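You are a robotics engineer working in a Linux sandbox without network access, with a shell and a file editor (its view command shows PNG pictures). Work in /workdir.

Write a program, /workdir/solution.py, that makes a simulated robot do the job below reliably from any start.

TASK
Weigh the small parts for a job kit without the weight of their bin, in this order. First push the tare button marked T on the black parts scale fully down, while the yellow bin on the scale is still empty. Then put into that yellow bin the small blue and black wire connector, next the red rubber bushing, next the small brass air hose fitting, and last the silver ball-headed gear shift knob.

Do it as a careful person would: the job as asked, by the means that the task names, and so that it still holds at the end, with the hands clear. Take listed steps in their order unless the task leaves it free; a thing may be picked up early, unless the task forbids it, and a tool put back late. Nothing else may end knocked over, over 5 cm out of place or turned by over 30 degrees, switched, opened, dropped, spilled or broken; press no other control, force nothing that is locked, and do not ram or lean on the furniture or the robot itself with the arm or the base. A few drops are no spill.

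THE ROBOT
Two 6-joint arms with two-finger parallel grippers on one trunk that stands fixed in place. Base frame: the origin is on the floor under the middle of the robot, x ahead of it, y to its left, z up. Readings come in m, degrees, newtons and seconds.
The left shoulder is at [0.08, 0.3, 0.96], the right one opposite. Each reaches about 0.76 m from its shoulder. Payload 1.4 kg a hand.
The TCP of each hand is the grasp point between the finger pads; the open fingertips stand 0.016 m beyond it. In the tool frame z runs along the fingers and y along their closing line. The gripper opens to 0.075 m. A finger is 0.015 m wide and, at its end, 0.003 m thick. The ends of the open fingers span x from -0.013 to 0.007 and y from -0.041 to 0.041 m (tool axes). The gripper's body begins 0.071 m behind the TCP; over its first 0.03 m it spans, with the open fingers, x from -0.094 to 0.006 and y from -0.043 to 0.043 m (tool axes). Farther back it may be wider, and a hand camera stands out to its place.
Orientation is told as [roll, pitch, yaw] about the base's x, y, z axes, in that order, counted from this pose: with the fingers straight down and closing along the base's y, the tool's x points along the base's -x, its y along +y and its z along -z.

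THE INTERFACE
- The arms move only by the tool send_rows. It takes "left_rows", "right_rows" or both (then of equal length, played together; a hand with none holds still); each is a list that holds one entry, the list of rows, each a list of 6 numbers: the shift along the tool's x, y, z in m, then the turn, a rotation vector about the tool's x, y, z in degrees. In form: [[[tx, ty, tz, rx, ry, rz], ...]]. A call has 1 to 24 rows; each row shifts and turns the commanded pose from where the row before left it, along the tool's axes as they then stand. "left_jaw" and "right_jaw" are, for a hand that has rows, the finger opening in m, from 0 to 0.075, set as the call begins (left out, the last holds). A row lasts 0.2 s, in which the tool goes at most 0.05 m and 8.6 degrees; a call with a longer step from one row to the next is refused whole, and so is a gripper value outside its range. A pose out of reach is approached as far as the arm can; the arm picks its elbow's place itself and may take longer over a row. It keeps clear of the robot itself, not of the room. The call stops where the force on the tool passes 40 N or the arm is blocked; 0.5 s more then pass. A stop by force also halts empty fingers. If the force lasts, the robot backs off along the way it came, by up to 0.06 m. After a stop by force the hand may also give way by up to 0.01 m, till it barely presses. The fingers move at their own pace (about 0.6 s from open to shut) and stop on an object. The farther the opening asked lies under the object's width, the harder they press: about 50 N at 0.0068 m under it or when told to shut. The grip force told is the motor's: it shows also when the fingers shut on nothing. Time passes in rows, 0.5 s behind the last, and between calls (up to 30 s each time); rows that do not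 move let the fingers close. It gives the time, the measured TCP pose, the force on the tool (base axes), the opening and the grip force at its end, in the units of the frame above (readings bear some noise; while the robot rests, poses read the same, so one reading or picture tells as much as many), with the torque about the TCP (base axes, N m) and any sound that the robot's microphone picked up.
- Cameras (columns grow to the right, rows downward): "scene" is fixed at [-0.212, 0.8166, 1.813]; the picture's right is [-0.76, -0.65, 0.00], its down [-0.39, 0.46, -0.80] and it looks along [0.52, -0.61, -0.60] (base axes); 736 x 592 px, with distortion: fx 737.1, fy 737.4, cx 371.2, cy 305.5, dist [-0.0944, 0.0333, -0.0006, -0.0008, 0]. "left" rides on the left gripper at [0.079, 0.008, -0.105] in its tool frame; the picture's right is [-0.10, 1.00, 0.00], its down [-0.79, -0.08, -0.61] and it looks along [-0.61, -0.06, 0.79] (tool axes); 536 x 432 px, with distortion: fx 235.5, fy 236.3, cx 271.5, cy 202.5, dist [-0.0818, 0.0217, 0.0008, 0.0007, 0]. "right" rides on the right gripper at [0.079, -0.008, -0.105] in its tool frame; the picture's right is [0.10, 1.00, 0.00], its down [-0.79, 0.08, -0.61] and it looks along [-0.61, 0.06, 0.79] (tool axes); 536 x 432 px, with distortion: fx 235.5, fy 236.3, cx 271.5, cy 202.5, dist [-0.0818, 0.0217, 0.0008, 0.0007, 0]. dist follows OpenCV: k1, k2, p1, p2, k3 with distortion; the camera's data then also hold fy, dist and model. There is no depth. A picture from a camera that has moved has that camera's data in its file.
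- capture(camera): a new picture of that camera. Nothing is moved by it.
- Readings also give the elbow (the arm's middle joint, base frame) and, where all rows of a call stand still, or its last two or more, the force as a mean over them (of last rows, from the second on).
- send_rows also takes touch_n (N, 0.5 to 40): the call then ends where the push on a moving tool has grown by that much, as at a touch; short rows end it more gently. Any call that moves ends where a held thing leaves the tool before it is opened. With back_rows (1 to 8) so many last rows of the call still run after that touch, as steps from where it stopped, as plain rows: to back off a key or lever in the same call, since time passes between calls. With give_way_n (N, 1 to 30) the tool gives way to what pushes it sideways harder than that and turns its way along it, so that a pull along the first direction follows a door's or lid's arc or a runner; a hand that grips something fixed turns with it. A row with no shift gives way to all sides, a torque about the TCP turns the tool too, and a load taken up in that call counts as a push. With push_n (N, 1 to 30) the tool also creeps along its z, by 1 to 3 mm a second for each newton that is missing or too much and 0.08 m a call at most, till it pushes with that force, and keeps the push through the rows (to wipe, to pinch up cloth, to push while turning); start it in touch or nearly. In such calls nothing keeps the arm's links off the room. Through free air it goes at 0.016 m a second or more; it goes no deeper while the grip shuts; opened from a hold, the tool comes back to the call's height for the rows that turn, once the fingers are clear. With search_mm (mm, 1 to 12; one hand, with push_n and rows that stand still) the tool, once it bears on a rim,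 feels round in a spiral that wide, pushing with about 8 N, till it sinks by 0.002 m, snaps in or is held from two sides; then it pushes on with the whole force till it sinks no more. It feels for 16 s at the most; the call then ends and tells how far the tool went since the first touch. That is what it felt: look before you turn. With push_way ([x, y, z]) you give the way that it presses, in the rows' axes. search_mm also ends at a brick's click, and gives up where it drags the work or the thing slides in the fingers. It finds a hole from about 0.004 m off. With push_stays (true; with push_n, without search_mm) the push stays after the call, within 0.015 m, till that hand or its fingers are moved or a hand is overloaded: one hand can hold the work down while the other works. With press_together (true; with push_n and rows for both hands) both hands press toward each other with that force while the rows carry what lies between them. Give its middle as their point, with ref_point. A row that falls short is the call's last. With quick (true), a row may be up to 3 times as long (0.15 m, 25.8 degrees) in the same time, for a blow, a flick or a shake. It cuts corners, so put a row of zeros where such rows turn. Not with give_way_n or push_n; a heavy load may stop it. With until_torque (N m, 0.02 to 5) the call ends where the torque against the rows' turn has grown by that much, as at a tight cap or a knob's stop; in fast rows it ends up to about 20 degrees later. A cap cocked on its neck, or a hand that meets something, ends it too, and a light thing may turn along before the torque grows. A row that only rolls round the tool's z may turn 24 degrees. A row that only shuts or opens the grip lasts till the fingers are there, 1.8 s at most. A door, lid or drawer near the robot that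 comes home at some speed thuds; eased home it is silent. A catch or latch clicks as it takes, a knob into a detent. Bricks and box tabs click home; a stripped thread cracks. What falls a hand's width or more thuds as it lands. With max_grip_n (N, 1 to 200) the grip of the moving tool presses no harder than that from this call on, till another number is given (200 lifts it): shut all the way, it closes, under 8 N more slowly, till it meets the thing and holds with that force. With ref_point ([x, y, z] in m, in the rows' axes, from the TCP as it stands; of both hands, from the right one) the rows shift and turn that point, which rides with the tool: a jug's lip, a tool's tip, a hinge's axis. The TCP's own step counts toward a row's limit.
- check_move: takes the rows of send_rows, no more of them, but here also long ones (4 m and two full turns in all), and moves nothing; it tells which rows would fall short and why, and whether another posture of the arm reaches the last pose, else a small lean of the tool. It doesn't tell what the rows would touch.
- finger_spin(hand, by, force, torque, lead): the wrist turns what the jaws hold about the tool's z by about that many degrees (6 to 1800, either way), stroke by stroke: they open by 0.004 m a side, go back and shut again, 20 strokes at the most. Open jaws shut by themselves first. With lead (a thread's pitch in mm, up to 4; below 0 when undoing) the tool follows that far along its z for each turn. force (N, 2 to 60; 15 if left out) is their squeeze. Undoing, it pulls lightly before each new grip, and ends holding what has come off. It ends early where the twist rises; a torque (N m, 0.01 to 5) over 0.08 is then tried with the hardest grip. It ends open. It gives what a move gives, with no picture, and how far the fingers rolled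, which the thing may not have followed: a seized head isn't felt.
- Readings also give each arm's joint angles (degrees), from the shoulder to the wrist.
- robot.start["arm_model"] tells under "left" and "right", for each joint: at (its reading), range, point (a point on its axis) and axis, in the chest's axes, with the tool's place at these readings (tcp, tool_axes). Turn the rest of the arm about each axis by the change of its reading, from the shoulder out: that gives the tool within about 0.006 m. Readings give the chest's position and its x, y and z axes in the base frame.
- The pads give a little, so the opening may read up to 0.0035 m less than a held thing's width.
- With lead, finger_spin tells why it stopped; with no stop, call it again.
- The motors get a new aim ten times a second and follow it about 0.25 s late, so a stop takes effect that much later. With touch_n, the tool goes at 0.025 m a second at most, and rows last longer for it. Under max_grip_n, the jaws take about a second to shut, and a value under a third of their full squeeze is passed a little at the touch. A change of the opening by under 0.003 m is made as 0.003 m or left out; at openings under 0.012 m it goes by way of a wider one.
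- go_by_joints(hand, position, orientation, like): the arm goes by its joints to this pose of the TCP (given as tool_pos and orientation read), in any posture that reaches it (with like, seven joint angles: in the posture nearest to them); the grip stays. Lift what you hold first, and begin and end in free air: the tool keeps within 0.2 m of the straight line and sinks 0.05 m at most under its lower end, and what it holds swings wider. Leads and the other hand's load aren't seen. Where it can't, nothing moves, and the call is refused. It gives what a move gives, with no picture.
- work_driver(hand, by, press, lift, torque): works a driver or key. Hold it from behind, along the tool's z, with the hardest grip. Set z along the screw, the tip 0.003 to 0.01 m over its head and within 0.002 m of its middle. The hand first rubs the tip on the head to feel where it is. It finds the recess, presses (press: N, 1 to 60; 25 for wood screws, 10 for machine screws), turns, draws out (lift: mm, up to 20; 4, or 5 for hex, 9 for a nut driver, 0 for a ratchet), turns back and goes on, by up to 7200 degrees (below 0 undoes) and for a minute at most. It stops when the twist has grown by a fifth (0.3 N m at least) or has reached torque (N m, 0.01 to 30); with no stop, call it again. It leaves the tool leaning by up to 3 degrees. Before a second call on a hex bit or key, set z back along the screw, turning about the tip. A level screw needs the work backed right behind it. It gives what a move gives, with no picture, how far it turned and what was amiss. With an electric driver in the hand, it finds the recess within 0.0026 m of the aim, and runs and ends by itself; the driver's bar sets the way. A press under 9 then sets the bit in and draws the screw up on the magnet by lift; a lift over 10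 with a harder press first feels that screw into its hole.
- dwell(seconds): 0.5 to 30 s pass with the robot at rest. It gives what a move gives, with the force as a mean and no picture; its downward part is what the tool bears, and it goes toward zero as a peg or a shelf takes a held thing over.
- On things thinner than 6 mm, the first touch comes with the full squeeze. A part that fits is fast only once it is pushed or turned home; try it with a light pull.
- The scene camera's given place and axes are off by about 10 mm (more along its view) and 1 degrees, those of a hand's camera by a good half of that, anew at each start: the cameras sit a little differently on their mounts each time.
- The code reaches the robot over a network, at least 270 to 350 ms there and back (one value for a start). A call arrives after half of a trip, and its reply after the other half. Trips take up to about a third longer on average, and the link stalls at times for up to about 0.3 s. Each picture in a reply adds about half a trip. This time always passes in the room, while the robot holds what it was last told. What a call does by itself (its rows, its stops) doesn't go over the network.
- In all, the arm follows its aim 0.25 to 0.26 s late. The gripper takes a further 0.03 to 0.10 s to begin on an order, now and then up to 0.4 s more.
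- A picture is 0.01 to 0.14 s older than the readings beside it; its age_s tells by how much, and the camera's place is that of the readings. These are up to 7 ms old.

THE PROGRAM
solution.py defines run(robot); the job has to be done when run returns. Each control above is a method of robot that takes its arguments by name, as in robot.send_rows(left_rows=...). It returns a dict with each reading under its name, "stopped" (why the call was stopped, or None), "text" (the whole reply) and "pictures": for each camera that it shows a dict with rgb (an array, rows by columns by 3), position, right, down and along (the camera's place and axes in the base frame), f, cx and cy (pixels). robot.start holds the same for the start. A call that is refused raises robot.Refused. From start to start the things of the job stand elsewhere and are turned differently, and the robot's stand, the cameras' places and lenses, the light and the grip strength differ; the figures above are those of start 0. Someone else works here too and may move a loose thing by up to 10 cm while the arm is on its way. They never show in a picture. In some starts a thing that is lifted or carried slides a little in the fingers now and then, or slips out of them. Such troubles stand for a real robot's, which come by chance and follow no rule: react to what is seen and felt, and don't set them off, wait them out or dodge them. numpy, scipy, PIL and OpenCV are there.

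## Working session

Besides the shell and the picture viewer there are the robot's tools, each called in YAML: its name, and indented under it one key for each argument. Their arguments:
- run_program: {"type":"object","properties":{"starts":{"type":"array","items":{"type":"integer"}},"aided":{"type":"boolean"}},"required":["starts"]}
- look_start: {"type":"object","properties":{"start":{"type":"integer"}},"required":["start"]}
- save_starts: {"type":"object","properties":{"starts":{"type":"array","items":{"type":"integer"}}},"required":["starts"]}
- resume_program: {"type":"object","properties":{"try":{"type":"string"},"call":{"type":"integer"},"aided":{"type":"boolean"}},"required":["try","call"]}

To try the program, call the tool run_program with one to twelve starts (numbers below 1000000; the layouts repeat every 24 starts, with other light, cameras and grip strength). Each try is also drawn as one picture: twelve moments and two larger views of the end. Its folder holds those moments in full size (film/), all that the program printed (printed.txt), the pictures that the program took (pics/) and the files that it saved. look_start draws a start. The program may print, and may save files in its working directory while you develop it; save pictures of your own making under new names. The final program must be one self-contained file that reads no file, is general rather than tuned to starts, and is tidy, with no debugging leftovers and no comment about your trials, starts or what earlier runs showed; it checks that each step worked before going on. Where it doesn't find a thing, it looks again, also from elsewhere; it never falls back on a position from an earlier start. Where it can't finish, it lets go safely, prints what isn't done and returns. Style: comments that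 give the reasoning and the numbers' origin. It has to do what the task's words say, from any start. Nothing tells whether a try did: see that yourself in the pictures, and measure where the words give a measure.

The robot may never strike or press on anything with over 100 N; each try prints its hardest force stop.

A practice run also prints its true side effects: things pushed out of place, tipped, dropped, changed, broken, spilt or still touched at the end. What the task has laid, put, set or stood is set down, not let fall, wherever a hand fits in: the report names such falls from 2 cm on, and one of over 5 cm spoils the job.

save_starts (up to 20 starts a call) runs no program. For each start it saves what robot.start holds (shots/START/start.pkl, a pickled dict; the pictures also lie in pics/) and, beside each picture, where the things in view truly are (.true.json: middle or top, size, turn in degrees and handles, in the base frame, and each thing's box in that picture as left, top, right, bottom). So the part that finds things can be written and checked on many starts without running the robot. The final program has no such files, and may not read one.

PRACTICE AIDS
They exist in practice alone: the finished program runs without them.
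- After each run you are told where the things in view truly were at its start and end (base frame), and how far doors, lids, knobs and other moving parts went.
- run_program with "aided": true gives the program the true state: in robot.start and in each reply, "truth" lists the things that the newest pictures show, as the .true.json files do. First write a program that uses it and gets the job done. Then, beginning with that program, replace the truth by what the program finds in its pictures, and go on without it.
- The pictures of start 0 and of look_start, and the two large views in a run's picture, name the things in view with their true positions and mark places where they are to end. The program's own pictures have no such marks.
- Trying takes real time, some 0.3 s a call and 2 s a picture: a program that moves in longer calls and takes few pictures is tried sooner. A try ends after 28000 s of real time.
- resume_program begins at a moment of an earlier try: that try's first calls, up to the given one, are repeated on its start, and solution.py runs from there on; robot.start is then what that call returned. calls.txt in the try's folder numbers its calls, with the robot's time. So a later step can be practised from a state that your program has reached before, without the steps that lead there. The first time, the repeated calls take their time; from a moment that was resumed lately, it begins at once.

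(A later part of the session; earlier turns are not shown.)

```bash
cd /workdir; cat src/30_bin.py src/50_vision.py
```

```text
# ------------------------------------------------- the bin, used as a landmark

# The bin's frame lies in the middle of its underside, with +y toward the front,
# which is half as high as the other walls; the side walls slope down to it.
BIN_HALF_WIDTH, BIN_HALF_LENGTH, BIN_HEIGHT = 0.0525, 0.09, 0.075
BIN_WALL, BIN_FRONT_HEIGHT, BIN_SLOPE_START = 0.003, 0.0375, 0.054
BIN_CORNERS = np.array([
    [x, y, z] for x in (-BIN_HALF_WIDTH, BIN_HALF_WIDTH) for y, z in [
        (-BIN_HALF_LENGTH, 0), (BIN_HALF_LENGTH, 0), (BIN_HALF_LENGTH, BIN_FRONT_HEIGHT),
        (BIN_SLOPE_START, BIN_HEIGHT), (-BIN_HALF_LENGTH, BIN_HEIGHT)]])
# Heights of the bench and of the scale's plate. Each hand measures its own
# height against the bin, so an error of a centimetre or two here cancels.
BENCH = 0.93
PLATE = BENCH + 0.018
# The scale's plate in the bin's frame, and the floor of the bin.
SCALE_X, SCALE_Y = (-0.128, 0.092), (-0.085, 0.085)
BIN_FLOOR = PLATE + BIN_WALL


def rim_height(y):
    return np.interp(y, [BIN_SLOPE_START, BIN_HALF_LENGTH], [BIN_HEIGHT, BIN_FRONT_HEIGHT])


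def behind_bin(bin_frame, eyes, points, short=0.0):
    """Whether a wall of the bin stands between the eyes and the points; a wall
    within short of a point does not count."""
    eyes, points = into(bin_frame, eyes), into(bin_frame, points)
    points = points + short * unit(eyes - points)
    blocked = False
    half = [BIN_HALF_WIDTH, BIN_HALF_LENGTH]
    for axis, sign in product((0, 1), (-1, 1)):
        share = (sign * half[axis] - eyes[..., axis]) / ((points - eyes)[..., axis] + 1e-9)
        meet = eyes + share[..., None] * (points - eyes)
        blocked = blocked | ((share > 0) & (share < 1) & (abs(meet[..., 1 - axis]) < half[1 - axis])
                             & (meet[..., 2] < rim_height(meet[..., 1])))
    return blocked


def yellowness(rgb):
    """High on the bin; low on the mat, and on wood and paper, which hold blue."""
    red, green, blue = np.moveaxis(rgb.astype(np.float32), -1, 0)
    return np.minimum(red, 1.2 * green) - blue


def yellow_mask(rgb):
    hue, saturation, value = cv2.split(cv2.cvtColor(rgb, cv2.COLOR_RGB2HSV))
    return (hue >= 18) & (hue <= 33) & (saturation > 160) & (value > 70)


def guess_bin(picture):
    """Rough poses of the bin, one for each broad yellow patch that fits its outline."""
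    # The holes are the label on the front; opening by 11 pixels takes the cord out.
    mask = ndimage.binary_fill_holes(yellow_mask(picture.rgb)) & (picture.hidden == 0)
    mask = cv2.morphologyEx(mask.astype(np.uint8), cv2.MORPH_OPEN, np.ones((11, 11), np.uint8))
    _, _, stats, middles = cv2.connectedComponentsWithStats(mask)
    guesses = []
    for middle in middles[1:][stats[1:, cv2.CC_STAT_AREA] > 1000]:
        # A finger may cut the bin in two, so all the yellow nearby counts.
        patch = mask & cv2.circle(np.zeros_like(mask), middle.astype(int).tolist(), 100, 1, -1)

        def overlap(place, patch=patch):
            corners = picture.project(out_of(flat_pose(*place), BIN_CORNERS))
            painted = cv2.fillConvexPoly(np.zeros_like(mask), cv2.convexHull(
                (corners * 16).astype(np.int32)), 1, shift=4) & (picture.hidden == 0)
            return np.count_nonzero(painted & patch) / np.count_nonzero(painted | patch)

        # The height is left free, since the hand's own tilt is not yet known.
        x, y, _ = picture.on_level(middle, PLATE + BIN_HEIGHT / 2)[0]
        value, place = max((climb(overlap, np.array([x, y, PLATE, yaw]), [0.015] * 3 + [0.2])
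                            for yaw in np.radians(np.arange(0, 360, 30))), key=lambda fit: fit[0])
        if value > 0.7 and abs(place[2] - PLATE) < 0.06:
            guesses.append(flat_pose(*place[:2], PLATE, place[3]))
    return guesses


def bin_outline(picture, bin_frame):
    """Points along the bin's outline, their pixels and outward normals."""
    corners = out_of(bin_frame, BIN_CORNERS)
    local = into(picture.frame, corners)
    # The hull is taken as seen toward the bin, which holds even if a corner
    # lies beside the lens.
    toward = unit(local.mean(0))
    sideways = unit(np.cross([0, 1, 0], toward))
    flat = local @ np.c_[sideways, np.cross(toward, sideways)] / np.maximum(
        local @ toward, 1e-3)[:, None]
    order = ConvexHull(flat).vertices
    points, ways = [], []
    for first, last in zip(corners[order], corners[np.roll(order, -1)]):
        count = int(np.linalg.norm(last - first) / 0.004)
        points += list(np.linspace(first, last, count + 1)[1:-1])
        ways += [unit(last - first)] * (count - 1)
    points = np.array(points)
    pixels = picture.project(points)
    along = picture.project(points + 1e-4 * np.array(ways)) - pixels
    return points, pixels, unit(along[:, ::-1] * [1, -1])


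class PoseFilter:
    """Kalman filter for the gap between a hand's read and true pose.

    "True" means relative to the bin as first located, which is all the job needs.
    The gap is modelled by its causes, so that what is learnt in one posture
    carries over to the next; every picture that shows the bin corrects it.
    """

    # Spreads before the first picture, in the order of the state.
    SPREAD = np.r_[
        np.radians([0.15, 0.15, 0.15, 0.25, 0.25, 0.3]),  # play in each joint
        np.radians([0.8, 0.8, 0.8, 1.5, 1.5, 1.5]),  # zero of each joint
        np.radians([1.5, 1.5, 3.0]),  # sag of the lifting joints per metre of lever
        [0.003] * 3, np.radians([2.0] * 3),  # seat of the hand on the wrist
        [0.015, 0.015, 0.006], np.radians([0.3, 0.3, 2.0]),  # pose of the bin
        0.5]  # pixels by which blur widens a bright outline
    PLAY, BIN_SLIDE = slice(0, 6), [21, 22, 26]

    def __init__(self, chain, bin_frame):
        self.chain, self.bin_frame = chain, bin_frame
        self.state = np.zeros(len(self.SPREAD))
        self.covariance = np.diag(self.SPREAD ** 2)

    def effects(self, read):
        """The twist of the tool that each entry of the state causes, for one
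        read pose or a stack of them."""
        rotation, tcp = read[..., :3, :3], read[..., None, :3, 3]
        _, points, axes = self.chain.solve(rotation, tcp[..., 0, :])
        levers = np.linalg.norm((points[..., 4:5, :] - points)[..., :2], axis=-1, keepdims=True)
        tool_axes, base_axes = rotation.swapaxes(-1, -2), np.eye(3) + 0 * rotation

        def about(ways, centre):
            return np.concatenate([np.cross(ways, tcp - centre), ways], -1)

        def along(ways):
            return np.concatenate([ways, 0 * ways], -1)

        joints = about(axes, points)
        return np.concatenate(
            [joints, joints, (joints * levers)[..., 1:4, :],
             along(tool_axes), about(tool_axes, tcp),
             along(base_axes), about(base_axes, self.bin_frame[:3, 3]),
             0 * joints[..., :1, :]], -2).swapaxes(-1, -2)

    def true(self, read):
        return nudged(read, self.effects(read) @ self.state)

    def to_read(self, true):
        """The reading at which the hand truly has this pose."""
        read = true
        for _ in range(3):
            read = nudged(true, -self.effects(read) @ self.state)
        return read

    def doubt_bin(self):
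        """Allow for the bin having been nudged on the scale."""
        self.covariance[self.BIN_SLIDE, self.BIN_SLIDE] += np.array([0.002, 0.002, 0.015]) ** 2

    def correct(self, picture, read, mount):
        """Fit the bin's outline and give the picture its true camera pose.
        Tells how many points of the outline agree."""
        # The play is taken up anew by every move.
        self.state[self.PLAY] = self.covariance[self.PLAY] = self.covariance[:, self.PLAY] = 0
        self.covariance[self.PLAY, self.PLAY] = np.diag(self.SPREAD[self.PLAY] ** 2)
        # Only seven mixtures of the state show: the twist and the widening.
        shown = np.r_[self.effects(read), np.eye(len(self.state))[-1:]]
        expected, doubt = shown @ self.state, shown @ self.covariance @ shown.T
        fit = self.fit_outline(picture, lambda twist: nudged(read, twist) @ mount,
                               expected, doubt)
        agreeing = 0
        if fit is not None:
            found, left_doubt, agreeing = fit
            gain = self.covariance @ shown.T @ np.linalg.inv(doubt)
            self.state += gain @ (found - expected)
            self.covariance += gain @ (left_doubt - doubt) @ gain.T
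        picture.frame = self.true(read) @ mount
        return agreeing

    def fit_outline(self, picture, camera_at, expected, doubt):
        yellow = yellowness(picture.rgb)
        mask = cv2.GaussianBlur(yellow_mask(picture.rgb).astype(np.float32), (0, 0), 1.0)
        found, weight = expected.copy(), np.linalg.inv(doubt)
        # The clean mask guides the wide search; the plain colour has the finer edge.
        for image, least, reach in ([(mask, 0.3, reach) for reach in (40, 25, 15, 8, 5)]
                                    + [(yellow, 15, 3), (yellow, 15, 2)]):
            picture.frame = camera_at(found[:6])
            points, pixels, normals = bin_outline(picture, self.bin_frame)
            # The label on the front has edges of its own, just inside the bin's.
            on_front = into(self.bin_frame, points)[:, 1] > BIN_SLOPE_START
            offset, fall = find_edges(image, pixels, normals, reach, on_front)
            seen = pixels + offset[:, None] * normals
            in_view = picture.shows(pixels, 4)
            sure = (in_view & (fall > least) & picture.shows(seen + 2 * normals)
                    & (sample(mask, seen - 3 * normals) > 0.5))
            if sure.sum() < 15:
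                return None
            points, normals, seen = points[sure], normals[sure], seen[sure]

            def misses(trial, points=points, normals=normals, seen=seen):
                pixels = picture.pixels(into(camera_at(trial[:6]), points))
                return ((pixels - seen) * normals).sum(1) + trial[6]

            for _ in range(3):
                miss, slope = slopes(misses, found)
                # Neighbours along an edge err alike, so each counts as good to
                # half the reach only; far outliers count hardly at all.
                trust = 1 / (1 + (3 * miss / reach) ** 2) / (reach / 2) ** 2
                information = weight + slope.T @ (trust[:, None] * slope)
                found -= np.linalg.solve(
                    information, slope.T @ (trust * miss) + weight @ (found - expected))
        agreeing = (np.abs(misses(found)) < 1).sum()
        if agreeing < max(15, 0.55 * in_view.sum()):
            return None
        return found, np.linalg.inv(information), agreeing


def locate_bin(shots):
    """The bin's frame that agrees best with all (hand, picture, read) shots, or None."""
    best, most = None, 0
    for guess in [guess for _, picture, _ in shots for guess in guess_bin(picture)]:
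        # Each round moves the bin to where the hands' filters would have it.
        for _ in range(6):
            slide, agreeing = np.zeros(6), 0
            for hand, picture, read in shots:
                trial = PoseFilter(hand.chain, guess)
                agreeing += trial.correct(picture, read, hand.mount)
                slide[[0, 1, 5]] += trial.state[trial.BIN_SLIDE] / len(shots)
            guess = nudged(guess, -slide)
        if agreeing > most:
            best, most = guess, agreeing
    return best

# ------------------------------------------------------------- finding things

def support(bin_frame, points):
    """Height of what lies under the points: bin floor, scale plate or bench."""
    x, y, _ = np.moveaxis(into(bin_frame, points), -1, 0)
    return np.select([(abs(x) < BIN_HALF_WIDTH) & (abs(y) < BIN_HALF_LENGTH),
                      (x > SCALE_X[0]) & (x < SCALE_X[1]) & (abs(y) < SCALE_Y[1])],
                     [BIN_FLOOR, PLATE], BENCH)


def in_bin(bin_frame, points):
    return support(bin_frame, points) == BIN_FLOOR


def at_hand(bin_frame, points):
    """Whether points lie on the stretch of bench that the hands can work on. The
    scale stands 1 cm from the bench's edge."""
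    x, y, _ = np.moveaxis(into(bin_frame, points), -1, 0)
    return (x > SCALE_X[0] - 0.025) & (x < 0.2) & (abs(y) < 0.5)


def resting(kind, rest, x, y, yaw, level):
    """The frame of a part that lies in one of its ways, its pivot over x, y."""
    rotation = turn([0, 0, yaw]) @ turn(np.radians(rest))
    pivot = rotation @ kind.pivot
    return pose(rotation, [x - pivot[0], y - pivot[1], level - (kind.body @ rotation[2]).min()])


def likeness(kind, rgb, inside):
    """How much each pixel's colour is the part's, from 0 to 1.

    Measured hues (degrees) and saturations: bushing -2 to 5 and over 0.7; fitting
    30 to 40 and over 0.73; wood about 40 and 0.53; bin about 46 and 0.9. The
    connector has 220 to 230 and over 0.6, but inside the bin, where the light is
    yellow, it is only just bluer than red.
    """
    rgb = rgb.astype(np.float32)
    hue, saturation, value = cv2.split(cv2.cvtColor(rgb, cv2.COLOR_RGB2HSV))
    saturation = saturation * value / (value + 8)  # dark pixels are mostly noise

    def within(low, high, fade):
        off = abs((hue - (low + high) / 2 + 180) % 360 - 180) - (high - low) / 2
        return np.clip(1 - off / fade, 0, 1)

    if kind is CONNECTOR and inside:
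        return np.clip(0.4 + 2.5 * (rgb[..., 2] - rgb[..., 0]) / (value + 8), 0, 1)
    if kind is CONNECTOR:
        return within(218, 245, 12) * np.clip(saturation / 0.65, 0, 1)
    if kind is BUSHING:
        return within(-4, 8, 14) * np.clip(saturation / 0.4 - 0.8, 0, 1)
    return (within(26, 33, 12) if inside else within(27, 40, 12)) * np.clip(saturation / 0.8, 0, 1)


class Patch:
    """The surroundings of a spot in a picture, straightened, at 1 mm a pixel."""

    def __init__(self, picture, spot, bin_frame, half):
        self.eye, self.half = picture.frame[:3, 3], half
        self.distance = np.linalg.norm(spot - self.eye)
        toward = unit(spot - self.eye)
        right = unit(np.cross(toward, UP))
        self.axes = np.c_[right, np.cross(toward, right), toward]
        steps = np.arange(-half, half + 1) * 0.001
        plane = spot + steps[None, :, None] * right + steps[:, None, None] * self.axes[:, 1]
        source = picture.project(plane)
        self.rgb = cv2.remap(picture.rgb, source.astype(np.float32), None, cv2.INTER_LINEAR,
                             borderMode=cv2.BORDER_REPLICATE)
        self.shown = (picture.shows(source)
                      & ~behind_bin(bin_frame, self.eye, plane, 0.02)).astype(np.float32)

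    def pixels(self, points):
        local = (points - self.eye) @ self.axes
        return local[..., :2] / local[..., 2:] * self.distance * 1000 + self.half


class ColourPatch(Patch):
    """Judges a pose by how well the part's outline covers its colour."""

    def __init__(self, kind, picture, spot, bin_frame):
        super().__init__(picture, spot, bin_frame, 45)
        self.kind = kind
        like = likeness(kind, self.rgb, in_bin(bin_frame, spot))
        # Wood and bin are somewhat like brass, so the surroundings set the zero.
        ground = cv2.medianBlur((like * 255).astype(np.uint8), 75 if kind is BUSHING else 51) / 255
        like = np.clip(2 * (like - ground) / (1.05 - ground) - 0.4, 0, 1).astype(np.float32)
        # Closing bridges the highlights on brass and the bushing's bore.
        gap = cv2.getStructuringElement(cv2.MORPH_ELLIPSE, (kind.gap, kind.gap))
        like = cv2.morphologyEx(like, cv2.MORPH_OPEN, np.ones((3, 3), np.uint8))
        self.evidence = cv2.morphologyEx(like, cv2.MORPH_CLOSE, gap) * self.shown

    def paint(self, frame):
        """Where the part shows its colour; nearer pieces cover farther ones."""
        image = np.zeros(self.shown.shape, np.uint8)
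        pieces = [out_of(frame, piece) for piece in self.kind.pieces]
        for k in np.argsort([-np.linalg.norm(piece.mean(0) - self.eye) for piece in pieces]):
            hull = cv2.convexHull((self.pixels(pieces[k]) * 16).astype(np.int32))
            cv2.fillConvexPoly(image, hull, int(k < self.kind.coloured), shift=4)
        return image.astype(np.float32)

    def pull(self, frame):
        """The level shift, of up to 25 mm, that lays the part on the most colour."""
        cover = cv2.matchTemplate(np.pad(self.evidence, 25), self.paint(frame), cv2.TM_CCORR)
        ray = self.axes @ np.r_[(np.array(cv2.minMaxLoc(cover)[3]) - 25) / 1000, self.distance]
        straight = self.axes[:, 2] * self.distance
        return (ray * straight[2] / ray[2] - straight)[:2]

    def match(self, frame):
        painted = self.paint(frame)
        common = np.vdot(painted, self.evidence)
        # A third of what is out of sight counts as amiss, so glimpses rank low.
        expected = (2 * np.vdot(painted, self.shown) + painted.sum()) / 3
        around = cv2.dilate(painted, np.ones((2 * self.kind.halo + 1,) * 2, np.uint8))
        return common / (np.vdot(around, self.evidence) + expected - common + 1)


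CIRCLE = np.c_[np.cos(np.arange(24) * np.pi / 12), np.sin(np.arange(24) * np.pi / 12)]


class Shading:
    """Cues for the knob, which mirrors its surroundings and has no fixed colour.
    They hardly depend on brightness or contrast."""

    def __init__(self, rgb, shown):
        rgb = rgb.astype(np.float32)
        image = cv2.GaussianBlur(np.log(rgb + 20), (0, 0), 0.9)
        dx, dy = (cv2.Sobel(image, -1, *order, scale=1 / 8) for order in ((1, 0), (0, 1)))
        slope = np.sqrt((dx * dx + dy * dy).mean(2)) + 1e-6
        # The slope's direction as a doubled angle, so that its sign drops out.
        scale = shown / (slope * (slope + 0.03))
        self.cosine, self.sine = (dx * dx - dy * dy).mean(2) * scale, (2 * dx * dy).mean(2) * scale
        self.light = image.mean(2)
        self.grey = np.clip(2.2 - 4 * np.ptp(rgb, axis=2) / (rgb.max(2) + 8), 0, 1) * shown
        self.red, self.shown = likeness(BUSHING, rgb, False), shown.astype(np.float32)

    def edge(self, pixels, normals):
        """Near 1 on an edge with that normal, near -1 on one across it."""
        x, y = np.moveaxis(unit(normals), -1, 0)
        return sample(self.cosine, pixels) * (x * x - y * y) + sample(self.sine, pixels) * 2 * x * y

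    def ball(self, centre, rim, inside):
        """How much a circle, with rim as offsets from its centre, looks like the
        ball: brightest in the middle, shaded in rings, and grey unless it mirrors
        the inside of the bin. Red rings are the bushing or printed digits."""
        def ring(image, share):
            return sample(image, centre + share * rim)

        rings = sum(self.edge(centre + share * rim, rim) for share in (1, 0.8, 0.55))
        dome = np.tanh((ring(self.light, 0.35) - ring(self.light, 0.85)) / 0.15)
        colour = np.where(inside, ring(self.shown, 0.4).mean(-1), ring(self.grey, 0.4).mean(-1))
        return (rings + dome).mean(-1) / 3 * colour * (1 - ring(self.red, 0.7).mean(-1)) ** 2


class KnobPatch(Patch):
    """Judges a pose of the knob by its ball and by the edges of its stem."""

    def __init__(self, _, picture, spot, bin_frame):
        super().__init__(picture, spot, bin_frame, 70)
        self.shading, self.inside = Shading(self.rgb, self.shown), in_bin(bin_frame, spot)

    def pull(self, _):
        return np.zeros(2)

    def match(self, frame):
        centre, radius = self.pixels(out_of(frame, KNOB.pivot)), BALL_RADIUS * 1000
        corners = cv2.convexHull(self.pixels(out_of(frame, KNOB.pieces[1])).astype(np.float32))[:, 0]
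        sides = np.roll(corners, -1, 0) - corners
        points = corners + np.linspace(0.05, 0.95, 8)[:, None, None] * sides
        weight = np.linalg.norm(sides, axis=1) * (np.linalg.norm(points - centre, axis=2) > radius + 2)
        stem = self.shading.edge(points, sides[:, ::-1] * [1, -1])
        # The added weight keeps a stem that would lie hidden from scoring by luck.
        return (0.8 * self.shading.ball(centre, radius * CIRCLE, self.inside)
                + 0.4 * (stem * weight).sum() / (weight.sum() + 200))


def patch_of(kind, picture, spot, bin_frame):
    return (KnobPatch if kind is KNOB else ColourPatch)(kind, picture, spot, bin_frame)


Sighting = namedtuple("Sighting", "match frame")


def fit_part(kind, pictures, spot, bin_frame):
    """The resting pose near a spot that agrees best with all the pictures."""
    patches = [patch_of(kind, picture, spot, bin_frame) for picture in pictures]
    level = support(bin_frame, spot)
    fits = []
    for rest in kind.rests:
        def match(place, rest=rest):
            frame = resting(kind, rest, *place, level)
            return np.mean([patch.match(frame) for patch in patches])

        starts = [np.r_[spot[:2] + patches[-1].pull(resting(kind, rest, *spot[:2], yaw, level)), yaw]
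                  for yaw in np.radians(np.arange(0, 360, 10))]
        for start in sorted(starts, key=match)[-3:]:
            value, place = climb(match, start, np.array([0.003, 0.003, 0.15]))
            # The first way of lying is the usual one, and wins a close race.
            fits.append(Sighting(value - 0.03 * (rest != kind.rests[0]),
                                 resting(kind, rest, *place, level)))
    return max(fits, key=lambda fit: fit.match)


def aim_at(kind, picture, frame, bin_frame):
    """The pose shifted, square to the line of sight, onto the part as pictured."""
    patch = patch_of(kind, picture, out_of(frame, kind.pivot), bin_frame)

    def merit(shift):
        # The pose is already good to a few mm, so a shift has to earn its way.
        return patch.match(shifted(frame, patch.axes[:, :2] @ shift)) - shift @ shift / 0.02 ** 2

    start = max(grid(*[np.arange(-0.012, 0.0121, 0.002)] * 2), key=merit)
    frame = shifted(frame, patch.axes[:, :2] @ climb(merit, start, np.array([0.001, 0.001]))[1])
    return Sighting(patch.match(frame), frame)


def coloured_spots(kind, picture, bin_frame):
    """Places of blobs that have the part's colour and about its size."""
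    spots = []
    for inside in (False, True):
        mask = (likeness(kind, picture.rgb, inside) > (0.8 if kind is FITTING else 0.6))
        mask = cv2.morphologyEx((mask & (picture.hidden == 0)).astype(np.uint8), cv2.MORPH_CLOSE,
                                np.ones((3, 3), np.uint8))
        _, _, stats, middles = cv2.connectedComponentsWithStats(mask)
        for count, pixel in zip(stats[1:, cv2.CC_STAT_AREA], middles[1:]):
            for level in (BIN_FLOOR, PLATE, BENCH):
                spot = picture.on_level(pixel, level + 0.012)[0]
                if support(bin_frame, spot) >= level:
                    break
            area = count * (into(picture.frame, spot)[2] / picture.focal[0]) ** 2
            if (count > 12 and 0.4e-4 < area < 25e-4 and at_hand(bin_frame, spot)
                    and in_bin(bin_frame, spot) == inside
                    and not behind_bin(bin_frame, picture.frame[:3, 3], spot)):
                spots.append(spot)
    return spots


def ball_spots(picture, bin_frame):
    """The few places where a grey ball of the knob's size is likeliest to lie."""
    xs, ys = np.arange(-0.15, 0.2, 0.003), np.arange(-0.5, 0.5, 0.003)
    spots = out_of(bin_frame, grid(xs, ys, [0]))
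    spots[:, 2] = support(bin_frame, spots) + BALL_HEIGHT
    eye, score = picture.frame[:3, 3], np.zeros(len(spots))
    near = (picture.shows(picture.project(spots), 8) & ~behind_bin(bin_frame, eye, spots)
            & (np.linalg.norm(spots - eye, axis=1) < 0.55))
    toward = unit(spots[near] - eye)
    right = unit(np.cross(toward, UP))
    rim = BALL_RADIUS * CIRCLE @ np.stack([right, np.cross(toward, right)], 1)
    centres = picture.project(spots[near, None])
    score[near] = Shading(picture.rgb, picture.hidden == 0).ball(
        centres, picture.project(spots[near, None] + rim) - centres, in_bin(bin_frame, spots[near]))
    peaks = score == ndimage.maximum_filter(score.reshape(len(xs), -1), 11).ravel()
    return [spots[k] for k in np.argsort(-score * peaks)[:3] if score[k] > 0.33]


def find_part(kind, picture, bin_frame):
    """All sightings of a part in one picture, the best first."""
    spots = (ball_spots(picture, bin_frame) if kind is KNOB
             else coloured_spots(kind, picture, bin_frame))
    return sorted((fit_part(kind, [picture], spot, bin_frame) for spot in spots),
                  key=lambda sighting: -sighting.match)


Panel = namedtuple("Panel", "button text text_width legible")


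def read_scale(picture, bin_frame):
    """The top of the T button and the width of the display's text, or None."""
    # The strip of the plate before the bin, seen from above at 0.5 mm a pixel and
    # at the height of the button's top, 3 mm over the plate.
    xs, ys = np.arange(-0.065, -0.145, -0.0005), np.arange(0.07, -0.11, -0.0005)
    points = out_of(bin_frame, grid(xs, ys, [0.003])).reshape(len(xs), len(ys), 3)
    pixels = picture.project(points)
    shown = picture.shows(pixels)
    pale = sample(picture.rgb.min(2).astype(np.float32), pixels) * shown

    def seek(image, template):
        _, likeness, _, (column, row) = cv2.minMaxLoc(
            cv2.matchTemplate(image, template, cv2.TM_CCOEFF_NORMED))
        return likeness, row + len(template) // 2, column + template.shape[1] // 2

    # The display is a pale window of 24 by 61 mm on the black plate.
    window_seen, row, column = seek(pale[:, :260], np.pad(np.ones((48, 122), np.float32), 8))
    window = np.s_[row - 20:row + 21, column - 57:column + 58]
    text = pale[window]
    darkest = text[4:-4, 2:-2].min(0)
    ink = np.flatnonzero(darkest < (np.percentile(darkest, 95) + darkest.min()) / 2)
    # To its right stands a white T, 10 mm high and 9 mm wide.
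    letter = np.zeros((37, 37), np.float32)
    letter[9:13, 10:27] = letter[9:28, 17:20] = 1
    letter_seen, row, offset = seek(pale[:, column + 70:], cv2.GaussianBlur(letter, (0, 0), 2))
    if window_seen < 0.55 or letter_seen < 0.6 or len(ink) == 0 or not shown[window].all():
        return None
    # On fewer pixels than this the digits run together.
    legible = ConvexHull(pixels[window].reshape(-1, 2)).volume > 550
    return Panel(points[row, column + 70 + offset], text, np.ptp(ink) * 0.0005, legible)


def text_change(first, second):
    """How much two pictures of the display differ, over the worst digit."""
    first, second = (cv2.GaussianBlur(panel.text, (0, 0), 1.0) for panel in (first, second))
    second = second[4:-4, 14:-14]
    column, row = cv2.minMaxLoc(cv2.matchTemplate(first, second, cv2.TM_CCOEFF_NORMED))[3]
    first = first[row:row + second.shape[0], column:column + second.shape[1]]
    first, second = ((text - text.mean()) / text.std() for text in (first, second))
    return ndimage.uniform_filter1d(((first - second) ** 2).mean(0), 19).max()
```

```bash
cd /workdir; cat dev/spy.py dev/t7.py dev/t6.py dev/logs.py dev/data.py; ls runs
```

```text
# ---- dev logging
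import pickle,time,traceback
NAMES=dict(zip([k.name for k in JOB_ORDER],['wire connector','sway bar bushing','air fitting','shift knob']))
LOG=[]; TRUTH={}; _out=open('out.txt','w'); NOW={}
def log(*a): _out.write(' '.join(map(str,a))+'\n'); _out.flush()
def mm(v): return (np.asarray(v)*1000).round().astype(int).tolist()
class Spy:
    def __init__(s,r): s.r=r; s.start=r.start; s.Refused=r.Refused; TRUTH.update({t['name']:t for t in r.start.get('truth',[])})
    def send_rows(s,**k):
        o=s.r.send_rows(**k); NOW['t']=o['clock']
        if o['stopped'] or 'sound' in o['text'].lower(): log('   !! %.0f'%o['clock'],o['stopped'],[l for l in o['text'].split('\n') if 'sound' in l.lower()])
        return o
    def capture(s,**k):
        o=s.r.capture(**k); TRUTH.update({t['name']:t for t in o.get('truth',[])}); return o
def tpos(k,B):
    t=TRUTH.get(NAMES[k.name]); b=TRUTH.get('parts bin')
    if not t: return ''
    TB=flat_pose(*b['centre'][:2],PLATE,np.radians(b['yaw']-180))
    return 'truth %s yaw %d tilt %d'%(mm(into(TB,t['centre'])),t['yaw'],t['tilt'])
def desc(h,T):
    z=T[:3,2]; hd=np.degrees(np.arctan2(z[1],z[0])); tl=np.degrees(np.arccos(-z[2])); rl=np.degrees(turn_vector(hand_axes(hd,tl,0).T@T[:3,:3])[2])
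    R=h.filter.to_read(T); return '%s h%d t%d r%d room%d'%(h.side,hd,tl,rl,h.chain.room(R[:3,:3],R[:3,3]))
def pdesc(k,F,B): return '%s yaw %d tilt %d'%(mm(into(B,out_of(F,k.middle))),np.degrees(np.arctan2(F[1,0],F[0,0])),np.degrees(np.arccos(np.clip(F[2,2],-1,1))))
def keep(h,p,B):
    import sys
    f=sys._getframe(3); tag=f.f_code.co_name+' '+NOW.get('kind','')
    d=dict(p.__dict__); d['rgb']=cv2.imencode('.png',p.rgb)[1]; d['hidden']=cv2.imencode('.png',p.hidden)[1]; p.index=len(LOG)
    LOG.append(dict(tag=tag,side=h.side,pic=d,truth=dict(TRUTH),bin=B,mount=h.mount,opening=h.opening,cargo=h.cargo,state=h.filter.state.copy(),read=h.read)); log('   look',len(LOG)-1,h.side,tag,getattr(p,'bin_points',''))
def wrap(owner,name):
    def deco(f):
        old=getattr(owner,name) if owner else globals()[name]
        def new(*a,**k): return f(old,*a,**k)
        setattr(owner,name,new) if owner else globals().__setitem__(name,new)
    return deco
@wrap(Hand,'look')
def _(old,h):
    p=old(h); keep(h,p,h.filter.bin_frame); return p
@wrap(Hand,'lower')
def _(old,h,G,z):
    try: old(h,G,z)
    finally:
        e=twist_between(h.read,h.chain.lifted(h.filter.to_read(G),z)); l=twist_between(h.read,h.command)
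        if z==0 or l[2]<-0.014: log('   lower',round(z,3),'err',mm(e[:3]),np.degrees(e[3:]).round().astype(int).tolist(),'lag',mm(l[:3]))
@wrap(Hand,'follow')
def _(old,h,path,*a,**k):
    if h.filter is not None:
        B=h.filter.bin_frame; sh=hand_points(max(h.opening,k.get('jaw') or 0),h.lens); P=np.concatenate([into(B,out_of(h.filter.true(T),sh)) for T in path])+[0,0,PLATE]
        def box(lo,hi): return np.linalg.norm(np.clip(np.maximum(lo-P,P-hi),0,None),axis=1).min()
        d=dict(rest=min(box([.09,.1,1.028],[.16,.18,1.038]),box([.09,.37,1.028],[.16,.45,1.038])),bottle=np.hypot(np.clip(np.hypot(P[:,0]+.021,P[:,1]-.473)-.037,0,None),np.clip(P[:,2]-1.155,0,None)).min(),compr=box([-.04,-.41,.9],[.18,-.30,1.037]))
        for n,v in d.items():
            if v<.015: log('   NEAR',n,mm(v))
    old(h,path,*a,**k)
@wrap(None,'fit_mount')
def _(old,*a):
    r=old(*a); log('mount %.2f'%r[1]); return r
@wrap(None,'locate_bin')
def _(old,shots):
    r=old(shots); NOW['shots']=shots; log('bin',r is not None and (mm(r[:2,3]),round(np.degrees(turn_vector(r[:3,:3])[2]),1)),TRUTH.get('parts bin',{}).get('centre')); return r
@wrap(Job,'credit')
def _(old,j,k,s):
    if 'shots' in NOW:
        for h,p,r in NOW.pop('shots'): keep(h,p,j.bin_frame)
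    c=old(j,k,s)
    if c>-0.17: log('     %s match %.2f credit %.2f'%(k.name[-7:],s.match,c),pdesc(k,s.frame,j.bin_frame))
    return c
@wrap(Job,'seek')
def _(old,j,k,*a,**kw):
    r=old(j,k,*a,**kw); log('  seek',k.name,r and pdesc(k,j.places[k],j.bin_frame),r and 'pic %d'%j.pictures[k].index,tpos(k,j.bin_frame)); return r
@wrap(Job,'locate')
def _(old,j,k):
    NOW['kind']=k.name.split()[1]; log('LOCATE',k.name,'clock',NOW.get('t')); old(j,k); log('  located',pdesc(k,j.places[k],j.bin_frame),tpos(k,j.bin_frame))
@wrap(None,'plan_transfer')
def _(old,h,k,*a):
    t=time.process_time(); g=old(h,k,*a); log('  plan',g and 'price %.1f w%d open%d %s'%(g.price,g.width*1000,g.opening*1000,desc(h,g.tool)),'cpu %.0f'%(time.process_time()-t))
    NOW.setdefault('plans',[]).append(dict(side=h.side,kind=k.name,frame=a[0],parts=[(o.name,f) for o,f in a[1].parts],clear=a[1].clear_spots,state=h.filter.state.copy(),mount=h.mount,bin=h.filter.bin_frame)); return g
@wrap(None,'aim_at')
def _(old,k,p,F,B):
    r=old(k,p,F,B); log('   aim %.2f'%r.match,mm(r.frame[:3,3]-F[:3,3])); return r
@wrap(None,'read_scale')
def _(old,p,B):
    r=old(p,B); log('   panel',r and (mm(into(B,r.button)),mm(r.text_width),bool(r.legible))); return r
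@wrap(Job,'press')
def _(old,j,h,b,d):
    old(j,h,b,d); log('  pressed',h.side,mm(out_of(h.true,FINGERTIP)-b),h.reply[h.side+'_ft_force'])
@wrap(Job,'grip')
def _(old,j,h,k,g):
    try: r=old(j,h,k,g)
    except Interrupted as e: log('  GRIP FAILED',e); raise
    log('  gripped',h.opening,h.reply[h.side+'_finger_force']); NOW['held']=k,r; return r
@wrap(Job,'set_down')
def _(old,j,h,T,w):
    k,held=NOW['held']; log('  set down',desc(h,T),pdesc(k,T@held,j.bin_frame),'fall',mm(out_of(T@held,k.middle)[2]-BIN_FLOOR-k.low_middle))
    try: old(j,h,T,w)
    except Interrupted as e: log('  CARRY FAILED',e,'at',pdesc(k,h.true@held,j.bin_frame)); raise
@wrap(None,'text_change')
def _(old,a,b):
    r=old(a,b); log('   change %.2f'%r); return r
_run=run
def run(robot):
    try: _run(Spy(robot))
    except Exception: log(traceback.format_exc()); raise
    finally:
        log('END',NOW.get('t'),'bin',TRUTH.get('parts bin',{}).get('centre'),TRUTH.get('parts bin',{}).get('yaw')); pickle.dump(LOG,open('log.pkl','wb')); pickle.dump(NOW.get('plans'),open('plans.pkl','wb'))
# replay the logged plans of old runs with the present planner
from data import *; globals().update(lib('70'))
import types,time
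from logs import load
K={k.name:k for k in JOB_ORDER}
def desc(h,T):
    z=T[:3,2]; hd=np.degrees(np.arctan2(z[1],z[0])); tl=np.degrees(np.arccos(-z[2])); rl=np.degrees(turn_vector(hand_axes(hd,tl,0).T@T[:3,:3])[2]); R=h.filter.to_read(T)
    return 'h%4d t%3d r%4d room%3d'%(hd,tl,rl,h.filter.chain.room(R[:3,:3],R[:3,3]))
st=pickle.load(open('../shots/0/start.pkl','rb'))
for run in sys.argv[2:]:
    PL=pickle.load(open(f'../runs/{run}/plans.pkl','rb')); seen=set()
    for q in PL:
        k=K[q['kind']]
        if k.name.split()[1][0] not in sys.argv[1] or k.name in seen: continue
        seen.add(k.name); B=q['bin']; f=PoseFilter(Chain(st,q['side']),B); f.state=q['state']; h=types.SimpleNamespace(filter=f,lens=q['mount'][:3,3]); F=q['frame']
        parts=[(K[n],fr) for n,fr in q.get('parts') or q['others']+[(k.name,F)]]; first=PL[0]
        clear=q.get('clear',np.array([out_of(fr,K[n].pivot) for n,fr in first.get('others',[])+[(first['kind'],first['frame']),(k.name,F)]]))
        T=Terrain(B,parts,clear); t0=time.time(); g=plan_transfer(h,k,F,T,[])
        if not g: print(run,k.name,'NONE'); continue
        r=ReleasePlanner(h,T.without(k),g.width).best(k,np.linalg.inv(g.tool)@F); P=out_of(g.tool,hand_points(g.opening,h.lens)); hi=P[P[:,2]>0.98]
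        print(run[-2:],'%-4s'%k.name.split()[1][:4],(into(B,out_of(F,k.pivot))[:2]*1000).round(),'g%.1f w%d o%d'%(g.price-r.price,g.width*1000,g.opening*1000),desc(h,g.tool),'tres %d xmax %d'%(T.trespass(P)*1000,into(B,hi)[:,0].max()*1000),'| r%.1f fall %d'%(r.price,r.fall*1000),desc(h,r.tool),'%.0fs'%(time.time()-t0))
# feasibility of grasps for parts that lie in awkward places
from data import *; globals().update(lib('60'))
import time,types
from collections import defaultdict
rng=np.random.default_rng(int(sys.argv[1])); st=pickle.load(open('../shots/0/start.pkl','rb')); S=defaultdict(list); zone=sys.argv[2]; N=int(sys.argv[3]); bad=[]
for n in range(N):
    k=JOB_ORDER[n%4]; B=flat_pose(rng.choice([.548,.598,.648]),rng.choice([-.11,-.06,-.01,.04]),PLATE,0); ter=Terrain(B,[]); sg=-1 if n%4<2 else 1
    while True:
        lo,hi=dict(side=([-.12,.09],[.06,.14]),plate=([-.125,-.08],[-.06,.08]),bin=([-.045,-.08],[.045,.08]),behind=([.06,-.1],[.15,.1]),open=([-.11,.14],[.08,.25]))[zone]
        x,y=rng.uniform(lo,hi); y*=sg; p=out_of(B,[x,y,0]); r=rng.integers(len(k.rests)); F=resting(k,k.rests[r],*p[:2],rng.uniform(0,6.28),support(B,p)); pts=out_of(F,k.body)
        if ter.sunk(pts,0)<0.001 and (zone!='side' or ter.sunk(pts,0.004)>0.002): break
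    free=np.r_[out_of(B,grid(SCALE_X,SCALE_Y,[0])),F[:3,3]+0.045*BALL_DIRECTIONS,out_of(B,[[0,-.24,0],[0,.3,0]]),grid([0.1,0.4],[-0.4,0.4],[0])]; T=Terrain(B,[(k,F)]); o=[]
    for side in (('right','left') if sg<0 else ('left','right')):
        h=types.SimpleNamespace(filter=PoseFilter(Chain(st,side),B),lens=np.array([0.079,0.008*(1 if side=='left' else -1),-0.105]))
        G=plan_grasps(h,k,F,T,free); o.append(G[0].price if G else np.inf)
        if G: break
    S[k.name].append(min(o))
    if min(o)==np.inf: bad.append((k.name,r,F,B))
for k,v in S.items(): v=np.array(v); print(zone,k,'feasible %d/%d'%(np.isfinite(v).sum(),len(v)),'price',np.percentile(v[np.isfinite(v)],[50,90]).round(1) if np.isfinite(v).any() else '', 'bad rests',[b[1].item() for b in bad if b[0]==k])
pickle.dump(bad,open('/tmp/bad_%s.pkl'%zone,'wb'))
from data import *
import cv2,numpy as np
def load(run,Picture):
    L=pickle.load(open(f'/workdir/runs/{run}/log.pkl','rb'))
    for l in L:
        p=Picture.__new__(Picture); p.__dict__=l['pic']; p.rgb=cv2.imdecode(p.rgb,-1); p.hidden=cv2.imdecode(p.hidden,-1); l['pic']=p; l['run']=run
    return L
if __name__=='__main__':
    from mont import mont
    L=load(sys.argv[1],lib('10')['Picture']); ims=[]
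    for k in eval(sys.argv[2]):
        im=np.ascontiguousarray(L[k]['pic'].rgb[::-1,::-1,::-1][130:]); cv2.putText(im,'%d %s'%(k,L[k]['tag']),(5,20),0,0.6,(0,255,0),2); ims.append(im)
    mont(ims,int(sys.argv[3]) if len(sys.argv)>3 else 3,'/workdir/pics/a.png',float(sys.argv[4]) if len(sys.argv)>4 else 1)
import pickle,glob,sys,os
def lib(upto='99'):
    g={}
    for f in sorted(glob.glob('/workdir/src/[0-9]*.py')):
        if os.path.basename(f)[:2]<=upto: exec(compile(open(f).read(),f,'exec'),g)
    return g
def survey(path):
    L=pickle.load(open(path,'rb')); V={'left':[],'right':[]}; last={}
    for l in L:
        if l[0]=='move': last[l[1]]=l[3]
        if l[0]=='cap' and l[1]!='scene': V[l[1]].append((l[3]['pictures'][l[1]],last[l[1]]))
    return L[0][3],V
def views(Picture,path='/workdir/dev/views.pkl'):
    V=pickle.load(open(path,'rb'))
    for v in V:
        p=Picture.__new__(Picture); p.__dict__=v['pic']; v['pic']=p
    return V
002_start1
003_start6
004_start6
005_start0
005_start11
005_start14
005_start18
005_start2
005_start4
005_start8
005_start9
006_start6
007_start0
007_start3
008_start1
008_start10
008_start12
008_start13
008_start15
008_start2
008_start5
008_start7
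009_start7
010_start0
010_start4
010_start7
011_start26
011_start30
011_start32
011_start33
011_start35
011_start38
011_start40
011_start41
```

```bash
cd /workdir/dev; python t7.py k 011_start41 011_start40 011_start26 011_start30 011_start32 011_start33 011_start35 011_start38; tail -50 ../runs/011_start41/out.txt; ls ../runs/011_start41
```

```text
41 knob [ 69. 123.] g2.6 w32 o56 h -29 t 50 r  -2 room 34 tres 14 xmax 90 | r3.0 fall 13 h -52 t 49 r -39 room 20 8s
40 knob [ 43. 175.] g3.6 w32 o56 h  -4 t 55 r -17 room  4 tres 0 xmax 46 | r4.7 fall 20 h -55 t 69 r  27 room 20 3s
26 knob [-96. 141.] g1.5 w32 o56 h  27 t 38 r  -1 room 39 tres 0 xmax -53 | r2.9 fall 13 h -37 t 47 r -50 room 12 7s
30 knob [-76. 135.] g0.5 w32 o56 h -28 t 33 r   0 room 52 tres 0 xmax -23 | r2.8 fall 13 h -49 t 45 r -36 room 14 13s
32 knob [-22. 127.] g1.2 w32 o56 h -13 t 43 r  -9 room 34 tres 0 xmax -1 | r4.2 fall 17 h -37 t 53 r -36 room 17 6s
33 knob [-34. 140.] g1.4 w32 o56 h -31 t 37 r  16 room 19 tres 0 xmax 4 | r5.0 fall 22 h -39 t 57 r -46 room 18 5s
35 knob [-87. 163.] g0.5 w32 o56 h  -7 t 33 r  -3 room 53 tres 0 xmax -48 | r3.9 fall 16 h -29 t 37 r -44 room 12 10s
38 knob [-90. 135.] g0.4 w32 o56 h -41 t 25 r   3 room 24 tres 0 xmax -23 | r4.5 fall 20 h -36 t 56 r -40 room 27 6s
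  seek rubber bushing [15, 21, 16] yaw -30 tilt 0 pic 17 truth [15, 20, 17] yaw -120 tilt 0
LOCATE air fitting clock 163.5
   look 18 left view fitting 44
     fitting match 0.87 credit 0.31 [-110, 258, 1] yaw -74 tilt 0
     fitting match 0.69 credit -0.04 [59, 146, -10] yaw 114 tilt 97
  seek air fitting [-110, 258, 1] yaw -74 tilt 0 pic 18 truth [-115, 258, 1] yaw -112 tilt 0
  located [-112, 259, 1] yaw -68 tilt 0 truth [-115, 258, 1] yaw -112 tilt 0
  plan price 3.2 w11 open35 left h6 t38 r0 room63 cpu 16
   look 19 left grip fitting 90
   aim 0.83 [-1, 1, -2]
   look 20 left grip fitting 71
   aim 0.84 [0, 0, 0]
   lower 0 err [0, 0, 1] [0, 0, 0] lag [2, 0, 0]
  gripped 0.0116 29.0
  set down left h-39 t48 r-25 room13 [12, -60, 25] yaw -95 tilt 20 fall 10
   look 21 left set_down fitting 71
   lower 0.0 err [1, 1, -4] [0, 0, 0] lag [2, 0, -10]
   look 22 left view fitting 121
   panel ([-104, -54, 3], 40, True)
   change 0.80
     fitting match 0.91 credit 0.47 [4, -64, 22] yaw -70 tilt 0
  seek air fitting [4, -64, 22] yaw -70 tilt 0 pic 22 truth [4, -64, 22] yaw -129 tilt 0
LOCATE shift knob clock 227.7
   look 23 right view knob 42
     ft knob match 0.56 credit -0.12 [-7, -309, -1] yaw 15 tilt 0
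     ft knob match 0.52 credit -0.16 [-31, -258, -1] yaw 5 tilt 0
   look 24 left view knob 135
   look 25 left view knob 101
     ft knob match 0.72 credit 0.04 [67, 102, -1] yaw -91 tilt 0
     ft knob match 0.59 credit -0.09 [128, 79, -1] yaw 89 tilt 0
  seek shift knob [67, 102, -1] yaw -91 tilt 0 pic 25 truth [63, 142, -1] yaw 114 tilt 0
   look 26 left view knob 60
     ft knob match 0.94 credit 0.43 [63, 141, -1] yaw 109 tilt 0
     ft knob match 0.58 credit -0.10 [46, 133, -1] yaw -63 tilt 0
     ft knob match 0.53 credit -0.15 [122, 130, -1] yaw -81 tilt 0
  seek shift knob [63, 141, -1] yaw 109 tilt 0 pic 26 truth [63, 142, -1] yaw 114 tilt 0
  located [62, 141, -1] yaw 108 tilt 0 truth [63, 142, -1] yaw 114 tilt 0
  plan price 4.5 w32 open56 left h-29 t44 r-2 room18 cpu 5
   look 27 left grip knob 62
   aim 0.78 [1, 1, 1]
   lower 0.025 err [4, 1, -19] [1, 1, 0] lag [6, 0, -25]
   look 28 left grip knob 0
   aim 0.76 [0, 0, 0]
   lower 0.008 err [3, 1, -33] [1, 2, 0] lag [8, 1, -48]
   lower 0 err [2, -1, -40] [0, 1, 0] lag [11, 0, -55]
   !! 274 stopped in row 1 (left hand): the force on the tool passed its limit at 40 N (the readings are from after the stop); the commanded pose is now the measured one []
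  GRIP FAILED stopped in row 1 (left hand): the force on the tool passed its limit at 40 N (the readings are from after the stop); the commanded pose is now the measured one
LOCATE shift knob clock 276.8
   !! 281 stopped in row 13 (left hand): the arm was blocked (hand on something outside); the commanded pose is now the measured one []
END 285.0 bin [0.598, 0.04, 0.985] 180.0
calls.txt
film
film.png
log.pkl
out.txt
pics
plans.pkl
printed.txt
solution.py
```

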